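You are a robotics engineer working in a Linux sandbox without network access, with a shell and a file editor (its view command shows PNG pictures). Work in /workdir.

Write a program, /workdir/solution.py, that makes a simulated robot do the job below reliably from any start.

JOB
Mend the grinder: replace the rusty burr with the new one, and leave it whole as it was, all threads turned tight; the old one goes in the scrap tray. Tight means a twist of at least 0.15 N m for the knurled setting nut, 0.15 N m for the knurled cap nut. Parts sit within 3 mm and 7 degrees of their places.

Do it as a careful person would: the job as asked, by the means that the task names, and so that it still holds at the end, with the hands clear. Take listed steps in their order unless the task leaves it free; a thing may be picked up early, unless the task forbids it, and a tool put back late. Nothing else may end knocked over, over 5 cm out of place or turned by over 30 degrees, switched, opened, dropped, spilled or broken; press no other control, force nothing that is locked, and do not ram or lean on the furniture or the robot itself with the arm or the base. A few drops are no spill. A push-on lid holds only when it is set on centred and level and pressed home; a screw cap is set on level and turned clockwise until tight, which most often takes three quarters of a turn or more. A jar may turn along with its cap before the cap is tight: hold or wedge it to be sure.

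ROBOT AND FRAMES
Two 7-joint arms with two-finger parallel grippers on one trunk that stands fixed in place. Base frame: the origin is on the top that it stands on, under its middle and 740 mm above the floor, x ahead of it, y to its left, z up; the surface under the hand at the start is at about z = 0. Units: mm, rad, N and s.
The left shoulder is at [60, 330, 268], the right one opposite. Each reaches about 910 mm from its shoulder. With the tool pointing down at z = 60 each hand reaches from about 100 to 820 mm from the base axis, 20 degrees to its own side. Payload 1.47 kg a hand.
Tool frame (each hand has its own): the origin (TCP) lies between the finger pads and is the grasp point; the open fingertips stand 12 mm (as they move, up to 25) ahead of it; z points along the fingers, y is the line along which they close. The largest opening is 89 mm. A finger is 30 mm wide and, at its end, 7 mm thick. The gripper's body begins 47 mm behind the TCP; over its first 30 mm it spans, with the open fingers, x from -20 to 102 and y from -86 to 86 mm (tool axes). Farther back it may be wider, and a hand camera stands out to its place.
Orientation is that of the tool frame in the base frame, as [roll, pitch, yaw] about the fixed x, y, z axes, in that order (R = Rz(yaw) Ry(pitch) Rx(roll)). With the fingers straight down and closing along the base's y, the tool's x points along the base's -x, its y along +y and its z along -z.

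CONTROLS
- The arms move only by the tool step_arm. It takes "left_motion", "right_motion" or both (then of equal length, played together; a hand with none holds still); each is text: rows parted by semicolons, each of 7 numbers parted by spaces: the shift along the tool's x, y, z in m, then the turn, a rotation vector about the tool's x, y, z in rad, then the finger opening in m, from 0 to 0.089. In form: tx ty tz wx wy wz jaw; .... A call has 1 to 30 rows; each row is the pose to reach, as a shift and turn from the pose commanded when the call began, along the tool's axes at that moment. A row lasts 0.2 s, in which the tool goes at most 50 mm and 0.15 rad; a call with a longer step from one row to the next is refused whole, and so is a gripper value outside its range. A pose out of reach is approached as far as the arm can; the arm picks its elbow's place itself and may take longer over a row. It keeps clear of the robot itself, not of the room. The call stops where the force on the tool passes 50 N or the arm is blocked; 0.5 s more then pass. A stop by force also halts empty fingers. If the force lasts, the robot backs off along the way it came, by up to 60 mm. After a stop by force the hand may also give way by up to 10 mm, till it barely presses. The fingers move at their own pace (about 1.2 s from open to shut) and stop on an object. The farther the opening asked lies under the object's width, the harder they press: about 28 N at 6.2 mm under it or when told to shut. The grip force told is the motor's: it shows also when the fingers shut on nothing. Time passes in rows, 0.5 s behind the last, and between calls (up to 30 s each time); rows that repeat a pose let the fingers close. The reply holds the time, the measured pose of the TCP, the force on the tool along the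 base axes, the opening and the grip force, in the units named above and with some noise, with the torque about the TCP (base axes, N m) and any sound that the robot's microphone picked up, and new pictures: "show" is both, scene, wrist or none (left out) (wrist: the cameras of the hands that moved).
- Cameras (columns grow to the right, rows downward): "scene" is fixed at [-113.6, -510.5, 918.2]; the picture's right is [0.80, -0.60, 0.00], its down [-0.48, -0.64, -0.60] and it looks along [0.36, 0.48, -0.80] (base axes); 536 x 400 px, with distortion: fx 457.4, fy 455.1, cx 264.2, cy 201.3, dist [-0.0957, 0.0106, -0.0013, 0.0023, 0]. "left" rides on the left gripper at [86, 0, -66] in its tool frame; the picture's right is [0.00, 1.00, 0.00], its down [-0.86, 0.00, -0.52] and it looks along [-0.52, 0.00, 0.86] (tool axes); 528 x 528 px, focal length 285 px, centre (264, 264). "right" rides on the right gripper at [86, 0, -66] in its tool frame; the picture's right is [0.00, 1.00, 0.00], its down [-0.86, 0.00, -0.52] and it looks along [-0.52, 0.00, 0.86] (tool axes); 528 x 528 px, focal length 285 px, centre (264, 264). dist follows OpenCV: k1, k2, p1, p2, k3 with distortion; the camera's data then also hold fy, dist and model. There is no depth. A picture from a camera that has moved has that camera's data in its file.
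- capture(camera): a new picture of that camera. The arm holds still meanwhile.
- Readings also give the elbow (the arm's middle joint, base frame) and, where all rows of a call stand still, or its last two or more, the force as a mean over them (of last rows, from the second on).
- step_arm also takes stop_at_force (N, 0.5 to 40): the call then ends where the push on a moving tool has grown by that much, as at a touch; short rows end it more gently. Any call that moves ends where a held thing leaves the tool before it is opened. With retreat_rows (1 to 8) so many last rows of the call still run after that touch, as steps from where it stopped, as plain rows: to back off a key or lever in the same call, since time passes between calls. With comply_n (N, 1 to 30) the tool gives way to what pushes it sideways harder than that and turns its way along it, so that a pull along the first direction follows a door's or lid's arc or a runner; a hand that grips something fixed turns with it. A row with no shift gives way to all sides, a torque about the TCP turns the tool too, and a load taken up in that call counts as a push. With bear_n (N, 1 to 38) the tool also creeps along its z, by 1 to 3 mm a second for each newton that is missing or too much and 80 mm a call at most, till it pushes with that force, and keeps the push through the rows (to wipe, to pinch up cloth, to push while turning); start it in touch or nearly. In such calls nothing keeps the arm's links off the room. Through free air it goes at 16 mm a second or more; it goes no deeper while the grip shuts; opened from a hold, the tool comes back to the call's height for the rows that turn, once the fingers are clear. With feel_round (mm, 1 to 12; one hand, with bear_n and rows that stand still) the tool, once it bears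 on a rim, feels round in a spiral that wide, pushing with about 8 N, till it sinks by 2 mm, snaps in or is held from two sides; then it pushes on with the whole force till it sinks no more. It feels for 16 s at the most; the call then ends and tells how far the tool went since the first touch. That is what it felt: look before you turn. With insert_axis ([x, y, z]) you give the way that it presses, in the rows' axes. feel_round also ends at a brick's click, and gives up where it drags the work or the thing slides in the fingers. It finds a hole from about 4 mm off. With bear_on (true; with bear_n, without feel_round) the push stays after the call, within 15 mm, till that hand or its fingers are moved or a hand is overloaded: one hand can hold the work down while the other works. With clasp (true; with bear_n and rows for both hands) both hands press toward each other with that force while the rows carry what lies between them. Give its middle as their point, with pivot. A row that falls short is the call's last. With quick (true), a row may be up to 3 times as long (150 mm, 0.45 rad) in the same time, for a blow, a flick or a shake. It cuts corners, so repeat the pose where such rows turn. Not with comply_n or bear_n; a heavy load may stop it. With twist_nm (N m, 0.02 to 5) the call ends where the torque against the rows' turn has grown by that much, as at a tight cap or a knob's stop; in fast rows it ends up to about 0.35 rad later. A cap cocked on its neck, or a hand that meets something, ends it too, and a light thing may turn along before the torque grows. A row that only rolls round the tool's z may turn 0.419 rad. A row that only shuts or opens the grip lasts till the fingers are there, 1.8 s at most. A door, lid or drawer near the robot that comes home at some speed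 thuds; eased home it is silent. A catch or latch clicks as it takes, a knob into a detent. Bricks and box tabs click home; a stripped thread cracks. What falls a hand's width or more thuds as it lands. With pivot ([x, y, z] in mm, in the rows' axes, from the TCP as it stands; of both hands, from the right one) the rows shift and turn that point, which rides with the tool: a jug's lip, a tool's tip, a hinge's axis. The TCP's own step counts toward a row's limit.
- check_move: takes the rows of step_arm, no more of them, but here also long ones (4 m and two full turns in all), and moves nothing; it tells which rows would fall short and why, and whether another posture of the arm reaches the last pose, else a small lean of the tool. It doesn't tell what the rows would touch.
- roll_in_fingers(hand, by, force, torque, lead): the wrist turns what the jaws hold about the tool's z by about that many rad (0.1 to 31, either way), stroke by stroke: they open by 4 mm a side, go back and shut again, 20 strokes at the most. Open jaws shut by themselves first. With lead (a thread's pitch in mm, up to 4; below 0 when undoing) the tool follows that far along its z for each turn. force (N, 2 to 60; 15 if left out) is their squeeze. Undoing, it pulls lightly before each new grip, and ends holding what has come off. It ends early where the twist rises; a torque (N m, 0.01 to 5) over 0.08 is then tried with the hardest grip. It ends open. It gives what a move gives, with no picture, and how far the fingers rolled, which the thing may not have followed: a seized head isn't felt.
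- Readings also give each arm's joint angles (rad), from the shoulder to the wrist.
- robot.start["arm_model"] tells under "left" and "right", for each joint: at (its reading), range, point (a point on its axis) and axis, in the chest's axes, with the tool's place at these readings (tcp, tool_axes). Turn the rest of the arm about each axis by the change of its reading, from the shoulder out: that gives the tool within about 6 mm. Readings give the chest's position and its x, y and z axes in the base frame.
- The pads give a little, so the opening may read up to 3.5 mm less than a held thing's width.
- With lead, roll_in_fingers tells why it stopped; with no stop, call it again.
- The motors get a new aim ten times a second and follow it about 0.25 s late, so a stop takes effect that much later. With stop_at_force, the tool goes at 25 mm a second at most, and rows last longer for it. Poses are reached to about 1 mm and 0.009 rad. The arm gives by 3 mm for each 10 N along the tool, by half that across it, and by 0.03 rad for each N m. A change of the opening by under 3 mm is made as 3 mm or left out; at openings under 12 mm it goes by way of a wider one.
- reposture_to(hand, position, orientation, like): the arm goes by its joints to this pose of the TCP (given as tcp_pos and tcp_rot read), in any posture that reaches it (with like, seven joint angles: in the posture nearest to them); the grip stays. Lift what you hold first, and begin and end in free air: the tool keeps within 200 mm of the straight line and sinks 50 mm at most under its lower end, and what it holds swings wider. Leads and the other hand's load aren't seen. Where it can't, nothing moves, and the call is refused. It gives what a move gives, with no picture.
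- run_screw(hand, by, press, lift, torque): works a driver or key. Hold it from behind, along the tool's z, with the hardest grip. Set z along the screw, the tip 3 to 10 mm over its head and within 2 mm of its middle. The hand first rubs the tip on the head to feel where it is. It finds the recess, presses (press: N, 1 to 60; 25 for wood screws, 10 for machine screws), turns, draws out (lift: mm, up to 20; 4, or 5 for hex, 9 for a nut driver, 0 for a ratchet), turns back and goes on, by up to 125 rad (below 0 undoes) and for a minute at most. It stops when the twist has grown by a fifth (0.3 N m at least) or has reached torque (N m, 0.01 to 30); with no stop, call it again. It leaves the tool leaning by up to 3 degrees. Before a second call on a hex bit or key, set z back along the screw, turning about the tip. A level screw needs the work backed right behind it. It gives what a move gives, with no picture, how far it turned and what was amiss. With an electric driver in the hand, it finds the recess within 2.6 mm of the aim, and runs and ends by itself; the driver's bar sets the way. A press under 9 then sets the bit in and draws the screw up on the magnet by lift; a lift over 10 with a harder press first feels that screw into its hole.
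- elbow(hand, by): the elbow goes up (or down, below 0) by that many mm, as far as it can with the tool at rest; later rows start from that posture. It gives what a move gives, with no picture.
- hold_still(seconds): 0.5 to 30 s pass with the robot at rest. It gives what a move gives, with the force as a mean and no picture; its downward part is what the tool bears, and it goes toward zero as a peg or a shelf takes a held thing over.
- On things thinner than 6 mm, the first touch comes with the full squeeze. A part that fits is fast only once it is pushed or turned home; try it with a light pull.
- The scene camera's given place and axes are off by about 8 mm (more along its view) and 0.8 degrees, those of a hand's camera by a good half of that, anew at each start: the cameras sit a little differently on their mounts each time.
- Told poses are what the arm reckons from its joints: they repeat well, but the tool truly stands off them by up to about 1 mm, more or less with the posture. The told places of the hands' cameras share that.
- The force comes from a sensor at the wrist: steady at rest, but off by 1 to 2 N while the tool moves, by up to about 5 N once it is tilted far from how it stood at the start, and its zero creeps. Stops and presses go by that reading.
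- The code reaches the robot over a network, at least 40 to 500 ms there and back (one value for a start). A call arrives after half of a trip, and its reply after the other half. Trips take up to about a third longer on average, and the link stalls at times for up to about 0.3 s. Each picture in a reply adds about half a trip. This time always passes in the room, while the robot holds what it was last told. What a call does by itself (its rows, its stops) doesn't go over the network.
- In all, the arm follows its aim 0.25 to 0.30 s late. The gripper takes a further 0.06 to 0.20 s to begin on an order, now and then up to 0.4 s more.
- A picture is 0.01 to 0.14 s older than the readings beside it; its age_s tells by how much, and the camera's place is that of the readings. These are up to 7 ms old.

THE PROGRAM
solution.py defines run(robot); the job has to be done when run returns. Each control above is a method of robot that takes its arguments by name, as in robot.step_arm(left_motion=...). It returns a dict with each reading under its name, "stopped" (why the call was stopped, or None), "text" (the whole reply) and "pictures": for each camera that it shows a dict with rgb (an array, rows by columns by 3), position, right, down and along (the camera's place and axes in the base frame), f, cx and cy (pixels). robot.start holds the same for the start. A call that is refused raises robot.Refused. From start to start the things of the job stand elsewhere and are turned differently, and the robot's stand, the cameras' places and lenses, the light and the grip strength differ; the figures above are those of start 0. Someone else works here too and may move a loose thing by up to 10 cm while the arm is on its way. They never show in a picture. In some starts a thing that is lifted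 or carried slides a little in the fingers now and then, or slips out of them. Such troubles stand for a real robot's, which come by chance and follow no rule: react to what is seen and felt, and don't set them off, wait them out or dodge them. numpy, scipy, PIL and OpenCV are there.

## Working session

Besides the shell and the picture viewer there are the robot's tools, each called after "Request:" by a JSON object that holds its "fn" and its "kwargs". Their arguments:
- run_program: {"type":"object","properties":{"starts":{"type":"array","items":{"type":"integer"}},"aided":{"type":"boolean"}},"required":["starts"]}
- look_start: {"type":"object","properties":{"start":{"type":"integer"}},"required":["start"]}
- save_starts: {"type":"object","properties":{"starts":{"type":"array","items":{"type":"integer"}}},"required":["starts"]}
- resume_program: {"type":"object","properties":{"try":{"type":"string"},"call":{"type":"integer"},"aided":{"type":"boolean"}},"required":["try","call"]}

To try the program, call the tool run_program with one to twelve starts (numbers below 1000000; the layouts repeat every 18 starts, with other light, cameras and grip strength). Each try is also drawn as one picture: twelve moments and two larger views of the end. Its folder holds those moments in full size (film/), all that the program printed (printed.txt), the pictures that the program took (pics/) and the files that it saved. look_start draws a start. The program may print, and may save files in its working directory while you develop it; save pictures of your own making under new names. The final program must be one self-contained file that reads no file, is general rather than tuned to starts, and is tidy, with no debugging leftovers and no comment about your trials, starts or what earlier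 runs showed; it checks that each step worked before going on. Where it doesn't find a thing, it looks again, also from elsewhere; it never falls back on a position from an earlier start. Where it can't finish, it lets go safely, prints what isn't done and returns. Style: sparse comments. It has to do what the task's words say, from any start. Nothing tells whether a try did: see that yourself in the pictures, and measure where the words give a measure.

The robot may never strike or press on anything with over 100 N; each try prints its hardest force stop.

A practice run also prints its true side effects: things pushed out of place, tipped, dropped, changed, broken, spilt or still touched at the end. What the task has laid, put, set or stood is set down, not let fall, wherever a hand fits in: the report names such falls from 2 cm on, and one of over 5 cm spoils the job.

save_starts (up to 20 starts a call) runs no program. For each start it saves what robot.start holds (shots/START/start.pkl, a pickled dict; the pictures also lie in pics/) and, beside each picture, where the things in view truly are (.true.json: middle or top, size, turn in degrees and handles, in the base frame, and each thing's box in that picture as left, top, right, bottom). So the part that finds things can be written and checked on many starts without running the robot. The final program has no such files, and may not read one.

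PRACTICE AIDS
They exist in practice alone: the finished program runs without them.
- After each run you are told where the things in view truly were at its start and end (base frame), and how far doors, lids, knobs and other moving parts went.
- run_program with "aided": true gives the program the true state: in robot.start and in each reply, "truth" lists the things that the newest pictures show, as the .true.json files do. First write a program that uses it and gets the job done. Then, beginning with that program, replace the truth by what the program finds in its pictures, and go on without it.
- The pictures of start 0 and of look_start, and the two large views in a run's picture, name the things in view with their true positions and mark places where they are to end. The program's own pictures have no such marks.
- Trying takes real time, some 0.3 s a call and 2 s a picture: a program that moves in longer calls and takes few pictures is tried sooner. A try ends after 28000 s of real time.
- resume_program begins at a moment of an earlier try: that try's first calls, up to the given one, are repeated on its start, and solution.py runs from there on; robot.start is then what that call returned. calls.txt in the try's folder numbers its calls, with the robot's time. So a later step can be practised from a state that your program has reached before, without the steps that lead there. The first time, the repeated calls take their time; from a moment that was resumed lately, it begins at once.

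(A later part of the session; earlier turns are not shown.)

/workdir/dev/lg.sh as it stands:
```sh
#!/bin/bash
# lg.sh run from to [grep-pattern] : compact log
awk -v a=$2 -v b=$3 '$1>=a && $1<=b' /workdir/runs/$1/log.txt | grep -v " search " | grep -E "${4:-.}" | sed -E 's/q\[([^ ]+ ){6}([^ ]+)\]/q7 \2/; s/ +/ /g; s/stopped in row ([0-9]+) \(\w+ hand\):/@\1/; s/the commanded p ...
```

Request:
{"fn": "run_program", "kwargs": {"starts": [50,53,56,58,62,63,64,65,66,67,68,69]}}

```text
start 50: the program ran to its end; ended at 987 s after 445 calls; force stops 0; side effects: none; picture: runs/031_start50/film.png
truly, at the start (base frame, mm): hand grinder middle [243.0, -185.0, 91.0], turned -117.0 degrees; new burr middle [315.0, -428.0, 23.0], turned -90.0 degrees; spacer sleeve middle [243.0, -185.0, 122.0], turned -117.0 degrees; brass hopper middle [243.0, -185.0, 114.0], turned -117.0 degrees; grinder crank middle [226.0, -218.0, 175.0], turned -117.0 degrees; knurled setting nut middle [243.0, -185.0, 152.0], turned -117.0 degrees; knurled cap nut middle [243.0, -185.0, 180.0], turned -117.0 degrees; rusty burr middle [243.0, -185.0, 97.0], turned -117.0 degrees; mill scrap top [309.0, 140.0, 4.0], turned -86.0 degrees; spares mat middle [315.0, -428.0, 3.0], turned -90.0 degrees; checked napkin middle [548.0, -504.0, 22.0], its own corners [[636.0, -447.0, 1.0], [575.0, -555.0, 1.0], [569.0, -580.0, 1.0], [441.0, -385.0, 1.0]], 26% lying open; leaflet middle [571.0, -116.0, 133.0], turned -96.0 degrees; hand grinder drawer middle [228.0, -177.0, 28.0], slid to -0.0 (shut 0.0, open 60.0)
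truly, at the end (base frame, mm): hand grinder middle [243.0, -185.0, 91.0], turned -118.0 degrees; new burr middle [244.0, -184.0, 97.0], turned 14.0 degrees; spacer sleeve middle [244.0, -184.0, 122.0], turned -104.0 degrees; brass hopper middle [243.0, -184.0, 114.0], turned -118.0 degrees; grinder crank middle [227.0, -217.0, 175.0], turned -117.0 degrees; knurled setting nut middle [243.0, -185.0, 152.0], turned -117.0 degrees; knurled cap nut middle [243.0, -185.0, 180.0], turned -116.0 degrees; rusty burr middle [309.0, 141.0, 21.0], turned -141.0 degrees; mill scrap top [309.0, 140.0, 4.0], turned -86.0 degrees; spares mat middle [315.0, -428.0, 3.0], turned -90.0 degrees
truly, parts that move: hand grinder drawer slides from 0 (shut) to 60 (open) mm: -0 at the start, -0 to -0 on the way, 0 at the end
end t987 calls 445

start 53: the program ran to its end; ended at 1502 s after 665 calls; force stops 0; side effects: none; picture: runs/031_start53/film.png
truly, at the start (base frame, mm): hand grinder middle [256.0, -217.0, 91.0], turned -17.0 degrees; new burr middle [215.0, -428.0, 23.0], turned -90.0 degrees; spacer sleeve middle [256.0, -217.0, 122.0], turned -17.0 degrees; brass hopper middle [256.0, -217.0, 114.0], turned -17.0 degrees; grinder crank middle [291.0, -228.0, 175.0], turned -17.0 degrees; knurled setting nut middle [256.0, -217.0, 152.0], turned -17.0 degrees; knurled cap nut middle [256.0, -217.0, 180.0], turned -17.0 degrees; rusty burr middle [256.0, -217.0, 97.0], turned -17.0 degrees; mill scrap top [199.0, 133.0, 4.0], turned -106.0 degrees; leaflet middle [490.0, -109.0, 133.0], turned -95.0 degrees; checked napkin middle [448.0, -504.0, 22.0], its own corners [[536.0, -447.0, 1.0], [475.0, -555.0, 1.0], [469.0, -580.0, 1.0],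 [341.0, -385.0, 1.0]], 26% lying open; hand grinder drawer middle [251.0, -233.0, 28.0], slid to 0.0 (shut 0.0, open 60.0); spares mat middle [215.0, -428.0, 3.0], turned -90.0 degrees; scrap tray middle [199.0, 133.0, 15.0], turned -106.0 degrees; yellow t-shirt middle [463.0, 241.0, 32.0], its own corners (two of the hem, then the upper outer ends) [[384.0, 237.0, 1.0], [456.0, 245.0, 1.0], [512.0, 143.0, 1.0], [408.0, 318.0, 1.0]], the middle of its top edge [547.0, 219.0, 5.0], 21% lying open
truly, at the end (base frame, mm): hand grinder middle [257.0, -217.0, 91.0], turned -16.0 degrees; new burr middle [257.0, -218.0, 97.0], turned -11.0 degrees; spacer sleeve middle [257.0, -218.0, 122.0], turned -74.0 degrees; brass hopper middle [257.0, -217.0, 114.0], turned -15.0 degrees; grinder crank middle [292.0, -226.0, 175.0], turned -16.0 degrees; knurled setting nut middle [257.0, -217.0, 152.0], turned -153.0 degrees; knurled cap nut middle [257.0, -217.0, 180.0], turned -88.0 degrees; rusty burr middle [200.0, 133.0, 21.0], turned -122.0 degrees; mill scrap top [199.0, 133.0, 4.0], turned -106.0 degrees; spares mat middle [215.0, -428.0, 3.0], turned -90.0 degrees; checked napkin middle [448.0, -504.0, 22.0], its own corners [[536.0, -447.0, 1.0], [475.0, -555.0, 1.0], [469.0, -580.0, 1.0], [341.0, -385.0, 1.0]], 26% lying open; hand grinder drawer middle [252.0, -233.0, 28.0], slid to 0.0 (shut 0.0, open 60.0)
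truly, parts that move: hand grinder drawer slides from 0 (shut) to 60 (open) mm: 0 at the start, 0 to 0 on the way, 0 at the end
c274 t618 put_on new burr the new burr does not sit in its place
c312 t698 put_on spacer sleeve the spacer sleeve has left the left hand
c435 t949 put_on hopper the hopper did not sit well in the fingers
c471 t1028 put_on setting nut the fingers did not close on the setting nut
end t1502 calls 665

start 56: the program ran to its end; ended at 1172 s after 584 calls; force stops 0; side effects: none; picture: runs/031_start56/film.png
truly, at the start (base frame, mm): hand grinder middle [179.0, -140.0, 91.0], turned -138.0 degrees; new burr middle [265.0, -378.0, 23.0], turned -90.0 degrees; spacer sleeve middle [179.0, -140.0, 122.0], turned -138.0 degrees; brass hopper middle [179.0, -140.0, 114.0], turned -138.0 degrees; grinder crank middle [151.0, -165.0, 175.0], turned -138.0 degrees; knurled setting nut middle [179.0, -140.0, 152.0], turned -138.0 degrees; knurled cap nut middle [179.0, -140.0, 180.0], turned -138.0 degrees; rusty burr middle [179.0, -140.0, 97.0], turned -138.0 degrees; mill scrap top [248.0, 197.0, 4.0], turned -73.0 degrees; leaflet middle [559.0, 152.0, 753.0], turned -90.0 degrees; leaflet middle [545.0, -70.0, 133.0], turned -90.0 degrees; spares mat middle [265.0, -378.0, 3.0], turned -90.0 degrees
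truly, at the end (base frame, mm): hand grinder middle [178.0, -140.0, 91.0], turned -117.0 degrees; new burr middle [178.0, -139.0, 97.0], turned -7.0 degrees; spacer sleeve middle [179.0, -140.0, 122.0], turned -90.0 degrees; brass hopper middle [178.0, -141.0, 114.0], turned -99.0 degrees; grinder crank middle [159.0, -172.0, 175.0], turned -121.0 degrees; knurled setting nut middle [178.0, -140.0, 152.0], turned -71.0 degrees; knurled cap nut middle [178.0, -140.0, 180.0], turned -79.0 degrees; rusty burr middle [248.0, 198.0, 21.0], turned -49.0 degrees; mill scrap top [248.0, 197.0, 4.0], turned -73.0 degrees; spares mat middle [265.0, -378.0, 3.0], turned -90.0 degrees; checked napkin middle [498.0, -454.0, 22.0], its own corners [[587.0, -396.0, 1.0], [525.0, -505.0, 1.0], [519.0, -530.0, 1.0], [391.0, -335.0, 1.0]], 26% lying open
truly, parts that move: hand grinder drawer slides from 0 (shut) to 60 (open) mm: -0 at the start, -0 to -0 on the way, 0 at the end
c132 t308 take_off setting nut the setting nut has left the left hand
c397 t837 put_on cap nut the cap nut has left the left hand
end t1172 calls 584

start 58: the program ran to its end; ended at 1111 s after 441 calls; force stops 0; side effects: none; picture: runs/031_start58/film.png
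truly, at the start (base frame, mm): hand grinder middle [200.0, 82.0, 91.0], turned -110.0 degrees; new burr middle [265.0, -178.0, 23.0], turned -90.0 degrees; spacer sleeve middle [200.0, 82.0, 122.0], turned -110.0 degrees; brass hopper middle [200.0, 82.0, 114.0], turned -110.0 degrees; grinder crank middle [187.0, 47.0, 175.0], turned -110.0 degrees; knurled setting nut middle [200.0, 82.0, 152.0], turned -110.0 degrees; knurled cap nut middle [200.0, 82.0, 180.0], turned -110.0 degrees; rusty burr middle [200.0, 82.0, 97.0], turned -110.0 degrees; mill scrap top [237.0, 390.0, 4.0], turned -77.0 degrees; leaflet middle [534.0, 105.0, 133.0], turned -86.0 degrees; hand grinder drawer middle [184.0, 88.0, 28.0], slid to 0.0 (shut 0.0, open 60.0); spares mat middle [265.0, -178.0, 3.0], turned -90.0 degrees
truly, at the end (base frame, mm): hand grinder middle [200.0, 82.0, 91.0], turned -110.0 degrees; new burr middle [200.0, 82.0, 97.0], turned -97.0 degrees; spacer sleeve middle [201.0, 82.0, 122.0], turned -41.0 degrees; brass hopper middle [201.0, 82.0, 114.0], turned -110.0 degrees; grinder crank middle [189.0, 47.0, 175.0], turned -109.0 degrees; knurled setting nut middle [200.0, 82.0, 152.0], turned 47.0 degrees; knurled cap nut middle [200.0, 82.0, 180.0], turned 14.0 degrees; rusty burr middle [236.0, 390.0, 21.0], turned -16.0 degrees; mill scrap top [237.0, 390.0, 4.0], turned -77.0 degrees; scrap tray middle [237.0, 390.0, 15.0], turned -77.0 degrees; yellow t-shirt middle [513.0, 491.0, 32.0], its own corners (two of the hem, then the upper outer ends) [[434.0, 487.0, 1.0], [506.0, 495.0, 1.0], [562.0, 393.0, 1.0], [458.0, 568.0, 1.0]], the middle of its top edge [597.0, 469.0, 5.0], 21% lying open
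truly, parts that move: hand grinder drawer slides from 0 (shut) to 60 (open) mm: 0 at the start, 0 to 0 on the way, 0 at the end
end t1111 calls 441

start 62: the program ran to its end; ended at 1155 s after 449 calls; force stops 0; side effects: none; picture: runs/031_start62/film.png
truly, at the start (base frame, mm): hand grinder middle [194.0, -77.0, 91.0], turned -84.0 degrees; new burr middle [215.0, -428.0, 23.0], turned -90.0 degrees; spacer sleeve middle [194.0, -77.0, 122.0], turned -84.0 degrees; brass hopper middle [194.0, -77.0, 114.0], turned -84.0 degrees; grinder crank middle [198.0, -115.0, 175.0], turned -84.0 degrees; knurled setting nut middle [194.0, -77.0, 152.0], turned -84.0 degrees; knurled cap nut middle [194.0, -77.0, 180.0], turned -84.0 degrees; rusty burr middle [194.0, -77.0, 97.0], turned -84.0 degrees; mill scrap top [207.0, 147.0, 4.0], turned -98.0 degrees; leaflet middle [509.0, 102.0, 753.0], turned -90.0 degrees; leaflet middle [495.0, -148.0, 133.0], turned -92.0 degrees; hand grinder drawer middle [177.0, -79.0, 28.0], slid to 0.0 (shut 0.0, open 60.0); scrap tray middle [207.0, 147.0, 15.0], turned -98.0 degrees
truly, at the end (base frame, mm): hand grinder middle [194.0, -77.0, 91.0], turned -84.0 degrees; new burr middle [195.0, -77.0, 97.0], turned -32.0 degrees; spacer sleeve middle [194.0, -78.0, 122.0], turned -95.0 degrees; brass hopper middle [195.0, -78.0, 114.0], turned -84.0 degrees; grinder crank middle [198.0, -114.0, 175.0], turned -84.0 degrees; knurled setting nut middle [194.0, -77.0, 152.0], turned -12.0 degrees; knurled cap nut middle [194.0, -77.0, 180.0], turned -38.0 degrees; rusty burr middle [207.0, 146.0, 21.0], turned -35.0 degrees; mill scrap top [207.0, 147.0, 4.0], turned -98.0 degrees; spares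 mat middle [215.0, -428.0, 3.0], turned -90.0 degrees; checked napkin middle [448.0, -504.0, 22.0], its own corners [[536.0, -447.0, 1.0], [475.0, -555.0, 1.0], [469.0, -580.0, 1.0], [341.0, -385.0, 1.0]], 26% lying open
truly, parts that move: hand grinder drawer slides from 0 (shut) to 60 (open) mm: 0 at the start, 0 to 0 on the way, 0 at the end
end t1154 calls 449

start 63: the program ran to its end; ended at 1054 s after 475 calls; force stops 0; side effects: none; picture: runs/031_start63/film.png
truly, at the start (base frame, mm): hand grinder middle [215.0, 86.0, 91.0], turned -161.0 degrees; new burr middle [265.0, -178.0, 23.0], turned -90.0 degrees; spacer sleeve middle [215.0, 86.0, 122.0], turned -161.0 degrees; brass hopper middle [215.0, 86.0, 114.0], turned -161.0 degrees; grinder crank middle [180.0, 73.0, 175.0], turned -161.0 degrees; knurled setting nut middle [215.0, 86.0, 152.0], turned -161.0 degrees; knurled cap nut middle [215.0, 86.0, 180.0], turned -161.0 degrees; rusty burr middle [215.0, 86.0, 97.0], turned -161.0 degrees; mill scrap top [264.0, 429.0, 4.0], turned -91.0 degrees; leaflet middle [520.0, 109.0, 133.0], turned -95.0 degrees; leaflet middle [559.0, 352.0, 753.0], turned -90.0 degrees; scrap tray middle [264.0, 429.0, 15.0], turned -91.0 degrees; yellow t-shirt middle [513.0, 491.0, 32.0], its own corners (two of the hem, then the upper outer ends) [[434.0, 487.0, 1.0], [506.0, 495.0, 1.0], [562.0, 393.0, 1.0], [458.0, 568.0, 1.0]], the middle of its top edge [597.0, 469.0, 5.0], 21% lying open; hand grinder drawer middle [210.0, 102.0, 28.0], slid to 0.0 (shut 0.0, open 60.0); spares mat middle [265.0, -178.0, 3.0], turned -90.0 degrees
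truly, at the end (base frame, mm): hand grinder middle [216.0, 85.0, 91.0], turned -161.0 degrees; new burr middle [216.0, 85.0, 97.0], turned 34.0 degrees; spacer sleeve middle [216.0, 85.0, 122.0], turned 113.0 degrees; brass hopper middle [216.0, 85.0, 114.0], turned -161.0 degrees; grinder crank middle [182.0, 72.0, 175.0], turned -160.0 degrees; knurled setting nut middle [216.0, 85.0, 152.0], turned -4.0 degrees; knurled cap nut middle [216.0, 85.0, 180.0], turned -46.0 degrees; rusty burr middle [263.0, 429.0, 21.0], turned -115.0 degrees; mill scrap top [264.0, 429.0, 4.0], turned -91.0 degrees; scrap tray middle [264.0, 429.0, 15.0], turned -91.0 degrees; leaflet middle [559.0, 352.0, 753.0], turned -90.0 degrees; yellow t-shirt middle [513.0, 491.0, 32.0], its own corners (two of the hem, then the upper outer ends) [[434.0, 487.0, 1.0], [506.0, 495.0, 1.0], [562.0, 393.0, 1.0], [458.0, 568.0, 1.0]], the middle of its top edge [597.0, 469.0, 5.0], 21% lying open
truly, parts that move: hand grinder drawer slides from 0 (shut) to 60 (open) mm: 0 at the start, 0 to 0 on the way, 0 at the end
c190 t431 take_off spacer sleeve the spacer sleeve has left the left hand
end t1054 calls 475

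start 64: the program ran to its end; ended at 987 s after 431 calls; force stops 0; side effects: none; picture: runs/031_start64/film.png
truly, at the start (base frame, mm): hand grinder middle [356.0, 129.0, 91.0], turned -93.0 degrees; new burr middle [315.0, -228.0, 23.0], turned -90.0 degrees; spacer sleeve middle [356.0, 129.0, 122.0], turned -93.0 degrees; brass hopper middle [356.0, 129.0, 114.0], turned -93.0 degrees; grinder crank middle [354.0, 91.0, 175.0], turned -93.0 degrees; knurled setting nut middle [356.0, 129.0, 152.0], turned -93.0 degrees; knurled cap nut middle [356.0, 129.0, 180.0], turned -93.0 degrees; rusty burr middle [356.0, 129.0, 97.0], turned -93.0 degrees; mill scrap top [315.0, 352.0, 4.0], turned -90.0 degrees; scrap tray middle [315.0, 352.0, 15.0], turned -90.0 degrees; hand grinder drawer middle [339.0, 130.0, 28.0], slid to 0.0 (shut 0.0, open 60.0); yellow t-shirt middle [563.0, 441.0, 32.0], its own corners (two of the hem, then the upper outer ends) [[484.0, 437.0, 1.0], [556.0, 445.0, 1.0], [612.0, 343.0, 1.0], [509.0, 518.0, 1.0]], the middle of its top edge [647.0, 419.0, 5.0], 21% lying open; leaflet middle [580.0, 52.0, 133.0], turned -86.0 degrees
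truly, at the end (base frame, mm): hand grinder middle [356.0, 128.0, 91.0], turned -93.0 degrees; new burr middle [356.0, 128.0, 97.0], turned -44.0 degrees; spacer sleeve middle [357.0, 128.0, 122.0], turned -101.0 degrees; brass hopper middle [357.0, 128.0, 114.0], turned -93.0 degrees; grinder crank middle [356.0, 92.0, 175.0], turned -91.0 degrees; knurled setting nut middle [356.0, 128.0, 152.0], turned -174.0 degrees; knurled cap nut middle [356.0, 128.0, 180.0], turned 146.0 degrees; rusty burr middle [316.0, 352.0, 21.0], turned -62.0 degrees; mill scrap top [315.0, 352.0, 4.0], turned -90.0 degrees; scrap tray middle [315.0, 352.0, 15.0], turned -90.0 degrees
truly, parts that move: hand grinder drawer slides from 0 (shut) to 60 (open) mm: 0 at the start, 0 to 0 on the way, 0 at the end
end t987 calls 431

start 65: the program ran to its end; ended at 1024 s after 452 calls; force stops 0; side effects: none; picture: runs/031_start65/film.png
truly, at the start (base frame, mm): hand grinder middle [159.0, 29.0, 91.0], turned -59.0 degrees; new burr middle [265.0, -228.0, 23.0], turned -90.0 degrees; spacer sleeve middle [159.0, 29.0, 122.0], turned -59.0 degrees; brass hopper middle [159.0, 29.0, 114.0], turned -59.0 degrees; grinder crank middle [178.0, -3.0, 175.0], turned -59.0 degrees; knurled setting nut middle [159.0, 29.0, 152.0], turned -59.0 degrees; knurled cap nut middle [159.0, 29.0, 180.0], turned -59.0 degrees; rusty burr middle [159.0, 29.0, 97.0], turned -59.0 degrees; mill scrap top [236.0, 322.0, 4.0], turned -73.0 degrees; leaflet middle [524.0, 38.0, 133.0], turned -88.0 degrees; leaflet middle [559.0, 302.0, 753.0], turned -90.0 degrees; scrap tray middle [236.0, 322.0, 15.0], turned -73.0 degrees; hand grinder drawer middle [144.0, 20.0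, 28.0], slid to 0.0 (shut 0.0, open 60.0)
truly, at the end (base frame, mm): hand grinder middle [159.0, 28.0, 91.0], turned -59.0 degrees; new burr middle [158.0, 28.0, 97.0], turned 68.0 degrees; brass hopper middle [158.0, 28.0, 114.0], turned -59.0 degrees; grinder crank middle [177.0, -3.0, 175.0], turned -60.0 degrees; knurled setting nut middle [159.0, 28.0, 152.0], turned 149.0 degrees; knurled cap nut middle [159.0, 28.0, 180.0], turned 138.0 degrees; rusty burr middle [237.0, 322.0, 21.0], turned 53.0 degrees; mill scrap top [236.0, 322.0, 4.0], turned -73.0 degrees; scrap tray middle [236.0, 322.0, 15.0], turned -73.0 degrees; yellow t-shirt middle [513.0, 441.0, 32.0], its own corners (two of the hem, then the upper outer ends) [[434.0, 437.0, 1.0], [506.0, 445.0, 1.0], [562.0, 343.0, 1.0], [458.0, 518.0, 1.0]], the middle of its top edge [597.0, 419.0, 5.0], 21% lying open; leaflet middle [559.0, 302.0, 753.0], turned -90.0 degrees
truly, parts that move: hand grinder drawer slides from 0 (shut) to 60 (open) mm: 0 at the start, 0 to 0 on the way, 0 at the end
end t1024 calls 452

start 66: the program ran to its end; ended at 1221 s after 533 calls; force stops 0; side effects: none; picture: runs/031_start66/film.png
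truly, at the start (base frame, mm): hand grinder middle [204.0, 31.0, 91.0], turned -103.0 degrees; new burr middle [265.0, -278.0, 23.0], turned -90.0 degrees; spacer sleeve middle [204.0, 31.0, 122.0], turned -103.0 degrees; brass hopper middle [204.0, 31.0, 114.0], turned -103.0 degrees; grinder crank middle [195.0, -5.0, 175.0], turned -103.0 degrees; knurled setting nut middle [204.0, 31.0, 152.0], turned -103.0 degrees; knurled cap nut middle [204.0, 31.0, 180.0], turned -103.0 degrees; rusty burr middle [204.0, 31.0, 97.0], turned -103.0 degrees; mill scrap top [257.0, 296.0, 4.0], turned -95.0 degrees; leaflet middle [531.0, 8.0, 133.0], turned -86.0 degrees; hand grinder drawer middle [187.0, 35.0, 28.0], slid to 0.0 (shut 0.0, open 60.0); scrap tray middle [257.0, 296.0, 15.0], turned -95.0 degrees
truly, at the end (base frame, mm): hand grinder middle [204.0, 32.0, 91.0], turned -103.0 degrees; new burr middle [204.0, 31.0, 97.0], turned -71.0 degrees; spacer sleeve middle [204.0, 31.0, 122.0], turned -34.0 degrees; brass hopper middle [204.0, 31.0, 114.0], turned -103.0 degrees; grinder crank middle [197.0, -4.0, 175.0], turned -101.0 degrees; knurled setting nut middle [204.0, 32.0, 152.0], turned 128.0 degrees; knurled cap nut middle [204.0, 32.0, 180.0], turned 113.0 degrees; rusty burr middle [257.0, 296.0, 21.0], turned -63.0 degrees; mill scrap top [257.0, 296.0, 4.0], turned -95.0 degrees; scrap tray middle [257.0, 296.0, 15.0], turned -95.0 degrees; yellow t-shirt middle [513.0, 391.0, 32.0], its own corners (two of the hem, then the upper outer ends) [[434.0, 387.0, 1.0], [506.0, 395.0, 1.0], [562.0, 293.0, 1.0], [459.0, 468.0, 1.0]], the middle of its top edge [597.0, 369.0, 5.0], 21% lying open; spares mat middle [265.0, -278.0, 3.0], turned -90.0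 degrees
truly, parts that move: hand grinder drawer slides from 0 (shut) to 60 (open) mm: 0 at the start, 0 to 0 on the way, 0 at the end
c236 t539 put_on new burr the new burr has left the left hand
c297 t672 put_on new burr the new burr has left the left hand
end t1221 calls 533

start 67: the program ran to its end; ended at 1012 s after 435 calls; force stops 0; side effects: none; picture: runs/031_start67/film.png
truly, at the start (base frame, mm): hand grinder middle [177.0, 126.0, 91.0], turned -34.0 degrees; new burr middle [215.0, -178.0, 23.0], turned -90.0 degrees; spacer sleeve middle [177.0, 126.0, 122.0], turned -34.0 degrees; brass hopper middle [177.0, 126.0, 114.0], turned -34.0 degrees; grinder crank middle [208.0, 105.0, 175.0], turned -34.0 degrees; knurled setting nut middle [177.0, 126.0, 152.0], turned -34.0 degrees; knurled cap nut middle [177.0, 126.0, 180.0], turned -34.0 degrees; rusty burr middle [177.0, 126.0, 97.0], turned -34.0 degrees; mill scrap top [210.0, 431.0, 4.0], turned -87.0 degrees; leaflet middle [471.0, 110.0, 133.0], turned -80.0 degrees; hand grinder drawer middle [168.0, 112.0, 28.0], slid to 0.0 (shut 0.0, open 60.0); scrap tray middle [210.0, 431.0, 15.0], turned -87.0 degrees; yellow t-shirt middle [463.0, 491.0, 32.0], its own corners (two of the hem, then the upper outer ends) [[384.0, 487.0, 1.0], [456.0, 495.0, 1.0], [512.0, 393.0, 1.0], [409.0, 568.0, 1.0]], the middle of its top edge [547.0, 469.0, 5.0], 21% lying open; spares mat middle [215.0, -178.0, 3.0], turned -90.0 degrees
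truly, at the end (base frame, mm): hand grinder middle [176.0, 126.0, 91.0], turned -35.0 degrees; new burr middle [176.0, 126.0, 97.0], turned -21.0 degrees; brass hopper middle [176.0, 127.0, 114.0], turned -35.0 degrees; grinder crank middle [206.0, 106.0, 175.0], turned -35.0 degrees; knurled setting nut middle [176.0, 126.0, 152.0], turned 49.0 degrees; knurled cap nut middle [176.0, 126.0, 180.0], turned -5.0 degrees; rusty burr middle [211.0, 430.0, 21.0], turned 46.0 degrees; mill scrap top [210.0, 431.0, 4.0], turned -87.0 degrees; scrap tray middle [210.0, 431.0, 15.0], turned -87.0 degrees; yellow t-shirt middle [463.0, 491.0, 32.0], its own corners (two of the hem, then the upper outer ends) [[384.0, 487.0, 1.0], [456.0, 495.0, 1.0], [512.0, 393.0, 1.0], [409.0, 568.0, 1.0]], the middle of its top edge [547.0, 469.0, 5.0], 21% lying open
truly, parts that move: hand grinder drawer slides from 0 (shut) to 60 (open) mm: 0 at the start, 0 to 0 on the way, 0 at the end
end t1012 calls 435

start 68: the program ran to its end; ended at 1087 s after 486 calls; force stops 0; side effects: none; picture: runs/031_start68/film.png
truly, at the start (base frame, mm): hand grinder middle [243.0, -184.0, 91.0], turned -117.0 degrees; new burr middle [315.0, -428.0, 23.0], turned -90.0 degrees; spacer sleeve middle [243.0, -184.0, 122.0], turned -117.0 degrees; brass hopper middle [243.0, -184.0, 114.0], turned -117.0 degrees; grinder crank middle [226.0, -218.0, 175.0], turned -117.0 degrees; knurled setting nut middle [243.0, -184.0, 152.0], turned -117.0 degrees; knurled cap nut middle [243.0, -184.0, 180.0], turned -117.0 degrees; rusty burr middle [243.0, -184.0, 97.0], turned -117.0 degrees; mill scrap top [309.0, 141.0, 4.0], turned -86.0 degrees; spares mat middle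 [315.0, -428.0, 3.0], turned -90.0 degrees; checked napkin middle [548.0, -504.0, 22.0], its own corners [[637.0, -446.0, 1.0], [575.0, -555.0, 1.0], [569.0, -580.0, 1.0], [441.0, -385.0, 1.0]], 26% lying open; leaflet middle [571.0, -115.0, 133.0], turned -96.0 degrees; scrap tray middle [309.0, 141.0, 15.0], turned -86.0 degrees; hand grinder drawer middle [228.0, -177.0, 28.0], slid to -0.0 (shut 0.0, open 60.0)
truly, at the end (base frame, mm): hand grinder middle [243.0, -185.0, 91.0], turned -118.0 degrees; new burr middle [243.0, -184.0, 97.0], turned 55.0 degrees; spacer sleeve middle [243.0, -185.0, 122.0], turned 69.0 degrees; brass hopper middle [243.0, -185.0, 114.0], turned -118.0 degrees; grinder crank middle [227.0, -217.0, 175.0], turned -116.0 degrees; knurled setting nut middle [243.0, -185.0, 152.0], turned -116.0 degrees; knurled cap nut middle [243.0, -185.0, 180.0], turned -113.0 degrees; rusty burr middle [309.0, 140.0, 21.0], turned -127.0 degrees; mill scrap top [309.0, 141.0, 4.0], turned -86.0 degrees; spares mat middle [315.0, -428.0, 3.0], turned -90.0 degrees
truly, parts that move: hand grinder drawer slides from 0 (shut) to 60 (open) mm: -0 at the start, -0 to -0 on the way, 0 at the end
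c257 t573 put_on spacer sleeve the fingers did not close on the spacer sleeve
end t1087 calls 486

start 69: the program ran to its end; ended at 1132 s after 510 calls; force stops 0; side effects: none; picture: runs/031_start69/film.png
truly, at the start (base frame, mm): hand grinder middle [191.0, -144.0, 91.0], turned -160.0 degrees; new burr middle [265.0, -378.0, 23.0], turned -90.0 degrees; spacer sleeve middle [191.0, -144.0, 122.0], turned -160.0 degrees; brass hopper middle [191.0, -144.0, 114.0], turned -160.0 degrees; grinder crank middle [156.0, -157.0, 175.0], turned -160.0 degrees; knurled setting nut middle [191.0, -144.0, 152.0], turned -160.0 degrees; knurled cap nut middle [191.0, -144.0, 180.0], turned -160.0 degrees; rusty burr middle [191.0, -144.0, 97.0], turned -160.0 degrees; mill scrap top [236.0, 175.0, 4.0], turned -76.0 degrees; leaflet middle [526.0, -62.0, 133.0], turned -82.0 degrees; checked napkin middle [498.0, -454.0, 22.0], its own corners [[586.0, -397.0, 1.0], [525.0, -505.0, 1.0], [519.0, -530.0, 1.0], [391.0, -335.0, 1.0]], 26% lying open; spares mat middle [265.0, -378.0, 3.0], turned -90.0 degrees; leaflet middle [559.0, 152.0, 753.0], turned -90.0 degrees; hand grinder drawer middle [186.0, -128.0, 28.0], slid to -0.0 (shut 0.0, open 60.0)
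truly, at the end (base frame, mm): hand grinder middle [192.0, -145.0, 91.0], turned -160.0 degrees; new burr middle [191.0, -145.0, 97.0], turned 60.0 degrees; spacer sleeve middle [192.0, -145.0, 122.0], turned -67.0 degrees; brass hopper middle [192.0, -145.0, 114.0], turned -160.0 degrees; grinder crank middle [158.0, -158.0, 175.0], turned -160.0 degrees; knurled setting nut middle [192.0, -145.0, 152.0], turned -102.0 degrees; knurled cap nut middle [192.0, -145.0, 180.0], turned 72.0 degrees; rusty burr middle [237.0, 175.0, 21.0], turned -126.0 degrees; mill scrap top [236.0, 175.0, 4.0], turned -76.0 degrees; spares mat middle [265.0, -378.0, 3.0], turned -90.0 degrees; checked napkin middle [498.0, -454.0, 22.0], its own corners [[586.0, -397.0, 1.0], [525.0, -505.0, 1.0], [519.0, -530.0, 1.0], [391.0, -335.0, 1.0]], 26% lying open
truly, parts that move: hand grinder drawer slides from 0 (shut) to 60 (open) mm: -0 at the start, -0 to -0 on the way, 0 at the end
c300 t632 put_on hopper the hopper has left the left hand
end t1132 calls 510
```

```bash
cd /workdir && cat dev/g.sh; grep -n -E "check_grinder|note_yaw|!!|==" runs/031_start56/log.txt | cut -c1-170 | sed -n 1,200p
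```

```text
g () 
{ 
    dev/lg.sh $1 $2 $3 "${4:-.}" 400 | grep -vE "^ *[0-9]+ [0-9.]+ (check |look)" | sed -E 's/^ *([0-9]+) [0-9.]+ /\1 /; s/ Tz [-0-9.]+//; s/mv ([lr]) /\1/; s/ -> /→/' | cut -c1-${5:-130}
}
q () 
{ 
    awk -v a=$2 -v b=$3 '$1>=a && $1<=b' runs/$1/log.txt | grep -E "${4:-.}" | grep -vE "^ *[0-9]+ +[0-9.]+ (check |look)" | sed -E 's/^ *([0-9]+) +[0-9.]+ +/\1 /; s/ Tz [-0-9.]+//; s/mv ([lr]) /\1/; s/ -> /→/; s/ +/ /g' | cut -c1-${5:-150}
}
32:  27   58.0 check_grinder [ 178.5 -139.7   -0. ] y41.9 t0.0 
33:  27   58.0 note_yaw crank -138.2 
35:  28   60.8 == take_off cap nut
36:  28   60.8 == lift_off cap nut
43:  33   65.3 check_grinder [ 178.7 -140.    -0. ] y42.0 t0.0 
49:  37   73.8 == unscrew cap nut
78:  64  154.4 == stand_on 
95:  77  176.8 == take_off crank
96:  77  176.8 == lift_off crank
103:  82  181.8 check_grinder [ 179. -140.   -0.] y42.0 t0.0 
105:  82  181.8 note_yaw crank -137.1 
112:  87  192.2 == stand_on 
129: 100  215.1 == take_off setting nut
130: 100  215.1 == lift_off setting nut
135: 103  218.4 check_grinder [ 178.8 -139.8   -0. ] y42.0 t0.0 
141: 107  227.8 == unscrew setting nut
167: 132  307.7 !! the setting nut has left the left hand
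168: 132  307.7 == back_off 
170: 133  309.1 == take_off setting nut
171: 133  309.1 == locate setting nut
178: 138  314.4 == lift_off setting nut
183: 141  316.0 check_grinder [ 178.6 -140.    -0. ] y42.1 t0.0 
189: 145  325.0 == unscrew setting nut
201: 155  347.7 == stand_on 
218: 168  370.4 == take_off hopper
219: 168  370.4 == lift_off hopper
226: 173  375.3 check_grinder [ 178.  -140.1   -0. ] y42.7 t0.0 
228: 173  375.3 note_yaw hopper -119.4 
236: 179  389.9 == stand_on 
251: 190  413.0 == take_off spacer sleeve
252: 190  413.0 == lift_off spacer sleeve
257: 193  415.5 check_grinder [ 177.9 -139.5   -0. ] y43.8 t0.0 
265: 198  428.4 == stand_on 
280: 209  448.8 == take_off rusty burr
281: 209  448.8 == lift_off rusty burr
287: 213  453.1 check_grinder [ 177.6 -139.5   -0. ] y44.3 t0.0 
295: 219  469.4 == scrap 
300: 222  472.2 == stand_on 
315: 233  492.7 == put_on new burr
337: 250  522.9 == pick_up new burr
350: 259  540.7 == slip_on new burr
356: 262  545.5 check_grinder [ 179.  -139.3   -0. ] y63.2 t0.0 
367: 272  566.4 == verify new burr
369: 273  566.4 check_grinder [ 178.  -139.8   -0. ] y62.7 t0.0 
372: 274  568.2 == put_on spacer sleeve
377: 278  575.7 == pick_up spacer sleeve
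390: 287  594.4 == slip_on spacer sleeve
396: 290  597.7 check_grinder [ 178.1 -139.8   -0. ] y63.3 t0.0 
402: 295  609.4 == verify spacer sleeve
404: 296  609.4 check_grinder [ 177.5 -139.8   -0. ] y63.3 t0.0 
407: 297  610.7 == put_on hopper
408: 297  610.7 == pick_up hopper
421: 306  625.9 == slip_on hopper
425: 308  628.9 check_grinder [ 178.1 -140.    -0. ] y63.1 t0.0 
430: 312  641.2 == verify hopper
432: 313  641.2 check_grinder [ 178.1 -139.8   -0. ] y62.9 t0.0 
434: 313  641.2 note_yaw hopper -99.1 
436: 314  642.9 == put_on setting nut
437: 314  642.9 == pick_up setting nut
450: 323  661.8 == slip_on setting nut
456: 326  664.8 check_grinder [ 177.9 -140.5   -0. ] y62.9 t0.0 
460: 329  672.7 == screw_on setting nut
492: 360  773.8 == verify setting nut
494: 361  773.8 check_grinder [ 177.8 -141.1   -0. ] y63.0 t0.0 
497: 362  775.4 == put_on crank
498: 362  775.4 == pick_up crank
513: 373  795.9 == slip_on crank
519: 377  800.8 check_grinder [ 177.9 -140.6   -0. ] y62.4 t0.0 
524: 381  809.8 == verify crank
526: 382  809.8 check_grinder [ 178.  -140.8   -0. ] y62.6 t0.0 
528: 382  809.8 note_yaw crank -109.4 
533: 386  817.7 == put_on cap nut
534: 386  817.7 == pick_up cap nut
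547: 395  835.2 == slip_on cap nut
551: 397  837.0 !! the cap nut has left the left hand
552: 397  837.0 == back_off 
554: 398  837.8 == put_on cap nut
555: 398  837.8 == locate cap nut
561: 401  838.9 == inspect cap nut
577: 413  861.5 == pick_up cap nut
592: 424  882.2 == slip_on cap nut
600: 429  888.3 check_grinder [ 177.8 -140.8   -0. ] y63.0 t0.0 
607: 435  899.0 == screw_on cap nut
635: 462  997.0 == verify cap nut
637: 463  997.0 check_grinder [ 178.1 -141.    -0. ] y63.1 t0.0 
640: 464  998.8 == line_up crank
643: 466 1001.4 check_grinder [ 178.3 -140.8   -0. ] y62.5 t0.0 
644: 466 1001.4 note_yaw crank -112.6 
649: 470 1004.3 check_grinder [ 178.3 -140.7   -0. ] y62.0 t0.0 
666: 486 1030.8 check_grinder [ 177.5 -141.    -0. ] y60.4 t0.0 
671: 490 1038.3 == screw_on cap nut
679: 497 1047.9 check_grinder [ 177.9 -140.9   -0. ] y60.1 t0.0 
680: 497 1047.9 note_yaw crank -115.8 
685: 501 1051.1 check_grinder [ 178.  -140.8   -0. ] y60.8 t0.0 
702: 517 1077.9 check_grinder [ 177.4 -141.    -0. ] y63.0 t0.0 
707: 521 1085.1 == screw_on cap nut
715: 528 1094.9 check_grinder [ 178.1 -141.3   -0. ] y62.5 t0.0 
716: 528 1094.9 note_yaw crank -118.3 
718: 529 1097.9 == tighten cap nut
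721: 531 1098.9 check_grinder [ 178.1 -140.7   -0.1] y63.0 t0.0 
726: 535 1107.8 == screw_on cap nut
765: 573 1155.2 == verify cap nut
767: 574 1155.2 check_grinder [ 177.6 -140.8   -0. ] y62.6 t0.0 
773: 578 1160.6 check_grinder [ 178.1 -140.9   -0.1] y62.5 t0.0 
774: 578 1160.6 note_yaw crank -121.7 
775: 578 1160.6 == leave 
776: 578 1160.6 == back_off 
```

```bash
cd /workdir && source dev/g.sh; q 031_start56 100 180 . 200
```

```text
100 elbow left [0.993, 0.567, 0.192, 1.751, -0.209, 0.766, 0.654] 
100 == take_off setting nut
100 == lift_off setting nut
101 roomiest left n21 [ 179. -140. 173.8] tw -0.2 lean -0.0
101 best_grip left setting nut tw -0.2 lean -0.00 crowd 138
102 l13 [-132.5 14.7 -172.1] 0.93→[178.8, -140.0, 234.6] q[0.92 0.05 0.41 1.97 -0.02 1.13 -0.23] F [-0.3 0.2 -0.1] o 52.1 
103 check_grinder [ 178.8 -139.8 -0. ] y42.0 t0.0 
103 on_grinder setting nut 147.0 
104 l7 [0. 0. 0.] 2.57→[178.9, -140.4, 234.2] q[0.83 0.06 0.51 1.96 -0.03 1.13 -2.80] F [-0.4 0. 0. ] o 52.1 
105 l4 [ 0.3 -0. 0. ] -0.00→[179.0, -140.4, 235.4] q[0.83 0.06 0.51 1.96 -0.03 1.13 -2.80] F [-0.4 -0. 0. ] o 43.9 
106 l14 [ 0.1 0. 60.6] -0.00→[178.2, -140.4, 173.8] q[0.83 0.13 0.51 2.07 -0.08 0.97 -2.77] F [-0.5 0. 0.1] o 43.9 
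107 l3 [0. 0. 0.] 0.00→[178.6, -140.2, 174.0] q[0.83 0.13 0.51 2.07 -0.08 0.97 -2.77] F [0.3 0.6 0.5] o 31.7 
107 == unscrew setting nut
108 l17 [ 0. 0. -2.3] -5.57→[178.5, -140.1, 175.5] q[1.07 0.11 0.27 2.07 -0.04 0.96 2.77] F [-0.4 -0.8 -1.3] o 31.7 
109 l4 [ 0. 0. -1.2] 0.00→[178.5, -140.0, 175.5] q[1.07 0.11 0.27 2.07 -0.04 0.96 2.77] F [ 0. -2. -6.4] o 31.7 
110 l20 [0.2 0.1 2.1] 5.57→[178.3, -139.8, 175.6] q[0.82 0.12 0.52 2.07 -0.07 0.96 -2.77] F [-0.3 0.1 0. ] o 40.3 
111 l3 [0. 0. 0.] 0.00→[178.5, -139.7, 175.7] q[0.82 0.12 0.52 2.07 -0.07 0.96 -2.77] F [0.2 0.5 0.4] o 31.9 
112 l17 [ 0. 0. -2.3] -5.57→[178.6, -140.0, 177.3] q[1.06 0.11 0.28 2.07 -0.04 0.97 2.77] F [-0.4 -0.5 -2.8] o 31.9 
113 l20 [-0. 0.1 1. ] 5.57→[178.7, -140.4, 177.3] q[0.69 0.13 0.66 2.06 -0.10 0.98 -2.75] F [-0.2 0.1 0.1] o 41.3 
114 l3 [0. 0. 0.] 0.00→[178.7, -140.4, 177.3] q[0.69 0.13 0.66 2.06 -0.10 0.98 -2.75] F [-0.2 0. 0.1] o 31.2 
115 l17 [ 0. 0. -2.3] -5.55→[178.6, -140.0, 178.5] q[0.97 0.11 0.36 2.07 -0.04 0.97 2.76] F [-0.5 -0.8 -3. ] o 31.2 
116 l20 [ 0.2 -0. 1. ] 5.56→[179.3, -140.0, 178.1] q[0.72 0.13 0.62 2.07 -0.09 0.98 -2.77] F [-0.3 0.2 0. ] o 41.3 
117 l3 [0. 0. 0.] 0.00→[178.9, -140.3, 178.3] q[0.72 0.13 0.62 2.07 -0.09 0.98 -2.77] F [-1. -0.6 0.1] o 31.7 
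118 l17 [ 0. 0. -2.3] -5.58→[178.7, -140.2, 179.6] q[0.99 0.11 0.35 2.06 -0.04 0.98 2.77] F [ 0. -0.7 -3.1] o 31.7 
119 l20 [ 0.1 -0.1 1. ] 5.57→[178.8, -139.7, 179.3] q[0.74 0.12 0.60 2.06 -0.08 0.98 -2.77] F [-0.3 0.1 -0.2] o 40.8 
120 l3 [0. 0. 0.] 0.00→[178.4, -139.9, 179.3] q[0.74 0.12 0.60 2.06 -0.08 0.98 -2.77] F [-1.1 -0.6 0.1] o 31.9 
121 l17 [ 0. 0. -2.3] -5.57→[178.8, -139.8, 180.8] q[0.99 0.10 0.34 2.06 -0.04 0.98 2.77] F [-0.3 -0.6 -1.2] o 31.7 
122 l4 [ 0. -0. -1.2] 0.00→[178.8, -139.8, 180.8] q[0.99 0.10 0.34 2.06 -0.04 0.98 2.77] F [ 0.2 -1.9 -6.3] o 31.7 
123 l20 [-0. 0.1 2. ] 5.57→[179.5, -139.9, 180.8] q[0.74 0.12 0.61 2.06 -0.09 0.98 -2.77] F [-0.3 -0. -0.1] o 40.8 
124 l3 [0. 0. 0.] 0.00→[178.4, -139.6, 181.1] q[0.74 0.12 0.61 2.06 -0.08 0.98 -2.77] F [-0.9 -0.5 0.1] o 30.7 
125 l17 [ 0. 0. -2.3] -5.57→[178.7, -139.3, 182.5] q[0.99 0.10 0.35 2.06 -0.04 0.98 2.77] F [-0.8 -0.4 -2.5] o 30.7 
126 l20 [-0.1 -0. 1. ] 5.57→[178.9, -139.6, 182.8] q[0.74 0.12 0.60 2.06 -0.08 0.99 -2.77] F [-0.1 0.2 -0.2] o 41.3 
127 l3 [0. 0. 0.] 0.00→[178.6, -139.7, 182.8] q[0.74 0.12 0.60 2.06 -0.08 0.99 -2.77] F [-0.8 -0.4 -0.1] o 31.9 
128 l17 [ 0. 0. -2.3] -5.57→[178.7, -139.7, 184.0] q[0.98 0.10 0.35 2.06 -0.04 0.99 2.77] F [-0.3 -0.1 -0.7] o 31.9 
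129 l4 [ 0. -0. -1.2] 0.00→[178.9, -139.7, 185.6] q[0.98 0.10 0.35 2.06 -0.04 0.99 2.77] F [-0.3 0.1 -0.6] o 31.9 
130 l4 [ 0. -0. -1.2] 0.00→[178.7, -139.6, 186.5] q[0.98 0.10 0.35 2.06 -0.04 0.99 2.77] F [-0.3 0.1 -0.6] o 31.9 
131 l4 [ 0. -0. -1.2] 0.00→[178.8, -139.5, 188.2] q[0.98 0.09 0.35 2.05 -0.04 1.00 2.77] F [-0.4 0.1 -0.9] o 31.9 
132 l10 [ 0. -0. -45.] 0.00→[178.8, -139.5, 216.1] q[0.98 0.07 0.35 2.00 -0.02 1.08 2.76] F [-0.3 0.4 -0.2] o 0.0 stopped in row 7 (left hand): the held thing left the tool; the commanded pose is now 
132 !! the setting nut has left the left hand
132 == back_off 
133 l4 [ -0. 0. -16.4] 0.00→[178.7, -139.2, 232.5] q[0.98 0.05 0.35 1.97 -0.02 1.12 2.76] F [-0.5 -0.1 0. ] o 0.0 
133 == take_off setting nut
133 == locate setting nut
134 roomiest left n2 [ 178.8 -139.8 240. ] tw 0.0 lean -0.0
135 l1 [-0. 0. -0.] 0.00→[178.7, -139.1, 232.4] q[0.98 0.05 0.35 1.98 -0.02 1.12 2.76] F [-0.3 -0. -0.2] o 88.3 
136 l7 [0. 0. 0.] 2.74→[178.9, -139.3, 232.2] q[0.89 0.05 0.45 1.97 -0.03 1.12 0.02] F [-0.1 -0.1 -0.3] o 88.3 
137 l3 [ 0.5 0.1 -7.6] -0.00→[179.0, -139.8, 240.0] q[0.89 0.05 0.45 1.96 -0.02 1.14 0.02] F [-0.4 -0.1 -0.4] o 88.3 
138 on_grinder setting nut 157.0 
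138 == lift_off setting nut
139 roomiest left n21 [ 178.8 -139.8 173.8] tw -0.2 lean -0.0
139 best_grip left setting nut tw -0.2 lean -0.00 crowd 139
140 l3 [-0. 0.1 6. ] 0.25→[178.4, -139.6, 233.7] q[0.88 0.05 0.46 1.97 -0.03 1.12 -0.23] F [-0.2 0. -0.1] o 51.6 
141 check_grinder [ 178.6 -140. -0. ] y42.1 t0.0 
141 on_grinder setting nut 156.0 
142 l7 [0. 0. 0.] 2.57→[178.7, -140.7, 233.9] q[0.79 0.06 0.54 1.97 -0.03 1.12 -2.80] F [-0.4 0.1 -0.3] o 51.6 
143 l4 [ 0.1 -0.1 0. ] -0.00→[178.7, -140.7, 233.9] q[0.79 0.06 0.54 1.97 -0.03 1.12 -2.80] F [-0.3 0.1 -0.3] o 43.7 
144 l12 [ 0.1 0.1 51.1] 0.00→[178.7, -139.7, 183.0] q[0.79 0.11 0.54 2.06 -0.06 0.99 -2.77] F [-0.1 0.2 -0.3] o 43.7 
145 l3 [0. 0. 0.] 0.00→[178.7, -140.0, 183.3] q[0.80 0.12 0.54 2.06 -0.07 0.99 -2.77] F [-0.2 0.5 -0.1] o 31.7 
145 == unscrew setting nut
146 l17 [ 0. 0. -2.3] -5.57→[178.5, -139.6, 185.0] q[1.02 0.10 0.31 2.06 -0.04 0.99 2.77] F [-0.8 0.1 -0.3] o 31.2 
147 l4 [ 0. -0. -1.2] 0.00→[178.5, -139.6, 185.0] q[1.02 0.10 0.31 2.06 -0.04 0.99 2.77] F [-0.4 -0.7 -2.7] o 31.2 
148 l20 [-0.1 -0. 2.1] 5.57→[178.4, -139.3, 184.4] q[0.80 0.11 0.54 2.06 -0.06 0.99 -2.77] F [-0.4 -0.1 -0.1] o 41.3 
149 l3 [0. 0. 0.] 0.00→[177.9, -139.6, 184.6] q[0.80 0.11 0.54 2.06 -0.06 0.99 -2.78] F [-1.5 -0.9 0.1] o 31.7 
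150 l17 [ 0. 0. -2.3] -5.58→[177.8, -140.3, 186.6] q[1.02 0.10 0.32 2.06 -0.04 0.99 2.78] F [-2.6 1. -0.2] o 31.9 
151 l4 [-0. -0. -1.2] 0.00→[178.3, -140.1, 188.4] q[1.02 0.09 0.32 2.05 -0.04 1.00 2.78] F [-3. -0.2 -1.5] o 31.9 
152 l4 [-0. -0. -1.2] 0.00→[178.2, -140.1, 188.8] q[1.02 0.09 0.32 2.05 -0.04 1.00 2.79] F [-0.3 -0. -0.8] o 31.9 
153 l4 [-0. -0. -1.2] 0.00→[178.1, -140.2, 189.8] q[1.02 0.09 0.32 2.05 -0.04 1.00 2.79] F [-0.3 -0. -0.8] o 31.9 
154 l9 [ -0. 0. -43.2] 0.00→[178.7, -139.8, 233.9] q[1.01 0.05 0.32 1.97 -0.02 1.13 2.77] F [-0.2 0. -1.2] o 31.9 
155 roomiest left n400 [ 350. -100. 27.3] tw 0.0 lean -0.0
155 parking setting nut [ 350. -100. 27.3] tw 0.0 crowd 0
155 == stand_on 
156 l1 [0. 0. 0.] 0.00→[178.5, -139.7, 233.6] q[1.01 0.05 0.32 1.97 -0.02 1.13 2.77] F [-0.3 -0.1 -0.9] o 31.9 
157 l6 [0. 0. 0.] 2.41→[178.5, -139.7, 234.2] q[0.93 0.05 0.41 1.97 -0.03 1.13 0.37] F [-0.5 -0.1 -0.5] o 31.7 
158 l7 [ 63.1 -164.5 0.4] 0.00→[350.6, -99.9, 232.9] q[0.73 0.17 0.26 1.83 -0.05 1.15 0.04] F [-0.6 0. -0.8] o 31.7 
159 l20 [-0. 0.1 99.4] 0.00→[350.4, -100.0, 133.6] q[0.74 0.28 0.26 1.98 -0.09 0.89 0.07] F [-0.2 0.1 -0.6] o 31.7 
160 l14 [-0.1 0.1 64.5] 0.00→[349.7, -99.6, 69.3] q[0.75 0.39 0.24 2.04 -0.14 0.73 0.10] F [-0.6 -0.3 -0.5] o 31.7 
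161 check_hold setting nut True hold [ 2.4 0.1 27.7] 0.83 world [ 351. -101.6 41.6] y-136.6 t0.6 
162 l2 [-2.3 -0.1 -0.4] 0.00→[348.8, -97.8, 69.3] q[0.75 0.38 0.24 2.05 -0.14 0.73 0.10] F [-0.4 -0.2 -0.9] o 31.7 
163 l7 [ 0. 0. 32.] 0.00→[348.3, -97.9, 37.8] q[0.76 0.45 0.23 2.05 -0.16 0.65 0.12] F [-0.4 0.1 -0.6] o 31.7 
164 l9 [-0. 0. 18.] 0.00→[348.8, -98.4, 30.6] q[0.76 0.47 0.22 2.05 -0.17 0.64 0.12] F [-0.2 0. 0.3] o 31.7 stopped in row 6 (left hand): touch
165 l3 [0. 0. 0.] 0.00→[348.8, -98.4, 30.5] q[0.76 0.47 0.22 2.05 -0.17 0.64 0.12] F [-0.4 0. -0.1] o 49.7 
166 l2 [ 0. -0. -48.] 0.00→[348.5, -98.2, 78.8] q[0.74 0.36 0.25 2.04 -0.13 0.75 0.09] F [-0.4 -0.7 0. ] o 49.7 
167 search r10 0.76 [349. -98.1 0. ] y0.0 t0.0
167 spot setting nut True [349. -98.1 0. ] y0.0 t0.0 
168 elbow left [0.742, 0.367, 0.248, 2.04, -0.131, 0.75, 0.094] 
168 == take_off hopper
168 == lift_off hopper
169 roomiest left n2 [ 178.6 -140. 157.4] tw -1.1 lean -0.0
169 best_grip left hopper tw -1.1 lean -0.00 crowd 139
170 l4 [ 0. -0.2 -154.1] 0.00→[348.8, -97.4, 232.4] q[0.71 0.16 0.29 1.84 -0.05 1.15 0.04] F [-0.1 -0.4 -1. ] o 43.7 
171 l4 [0. 0. 0.] 1.43→[348.3, -98.5, 232.7] q[0.61 0.16 0.40 1.84 -0.07 1.15 -1.39] F [-0.2 -0.3 -0.4] o 43.7 
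172 l7 [154.7 82.3 -2. ] -0.00→[178.1, -140.0, 235.1] q[0.78 0.05 0.56 1.97 -0.03 1.13 -1.06] F [-0.2 -0.1 -0.4] o 43.7 
173 check_grinder [ 178. -140.1 -0. ] y42.7 t0.0 
173 on_grinder hopper 80.5 
173 note_yaw hopper -119.4 
174 l6 [0.5 0.2 0. ] -0.33→[178.9, -139.9, 234.6] q[0.78 0.05 0.55 1.97 -0.03 1.13 -0.74] F [-0.5 -0.1 -0.4] o 35.5 
175 l17 [ 0.1 0.1 77.2] -0.00→[178.0, -140.1, 157.3] q[0.79 0.15 0.55 2.09 -0.10 0.92 -0.69] F [-0.6 -0.2 -0.5] o 35.5 
176 l3 [0. 0. 0.] 0.00→[178.0, -140.2, 157.3] q[0.79 0.15 0.55 2.09 -0.10 0.92 -0.69] F [-0.5 -0.2 -0.2] o 24.0 
177 l20 [ -0. 0.1 -96.9] 0.00→[178.1, -140.0, 254.4] q[0.77 0.04 0.56 1.93 -0.02 1.18 -0.74] F [-0.3 -0.1 -1.9] o 24.0 
178 l6 [ 0. 0. -29.1] -0.00→[178.1, -139.7, 283.2] q[0.77 0.02 0.56 1.86 -0.01 1.26 -0.75] F [-0.4 -0.2 -2. ] o 24.0 
179 roomiest left n400 [210. 40. 77.3] tw 0.0 lean -0.0
179 parking hopper [210. 40. 77.3] tw 0.0 crowd 0
179 == stand_on 
180 l12 [-172.5 60.6 -0. ] -0.99→[210.3, 39.9, 283.4] q[0.64 -0.56 0.36 2.36 0.20 1.32 -0.19] F [-0.2 -0.1 -1.8] o 24.0 
```

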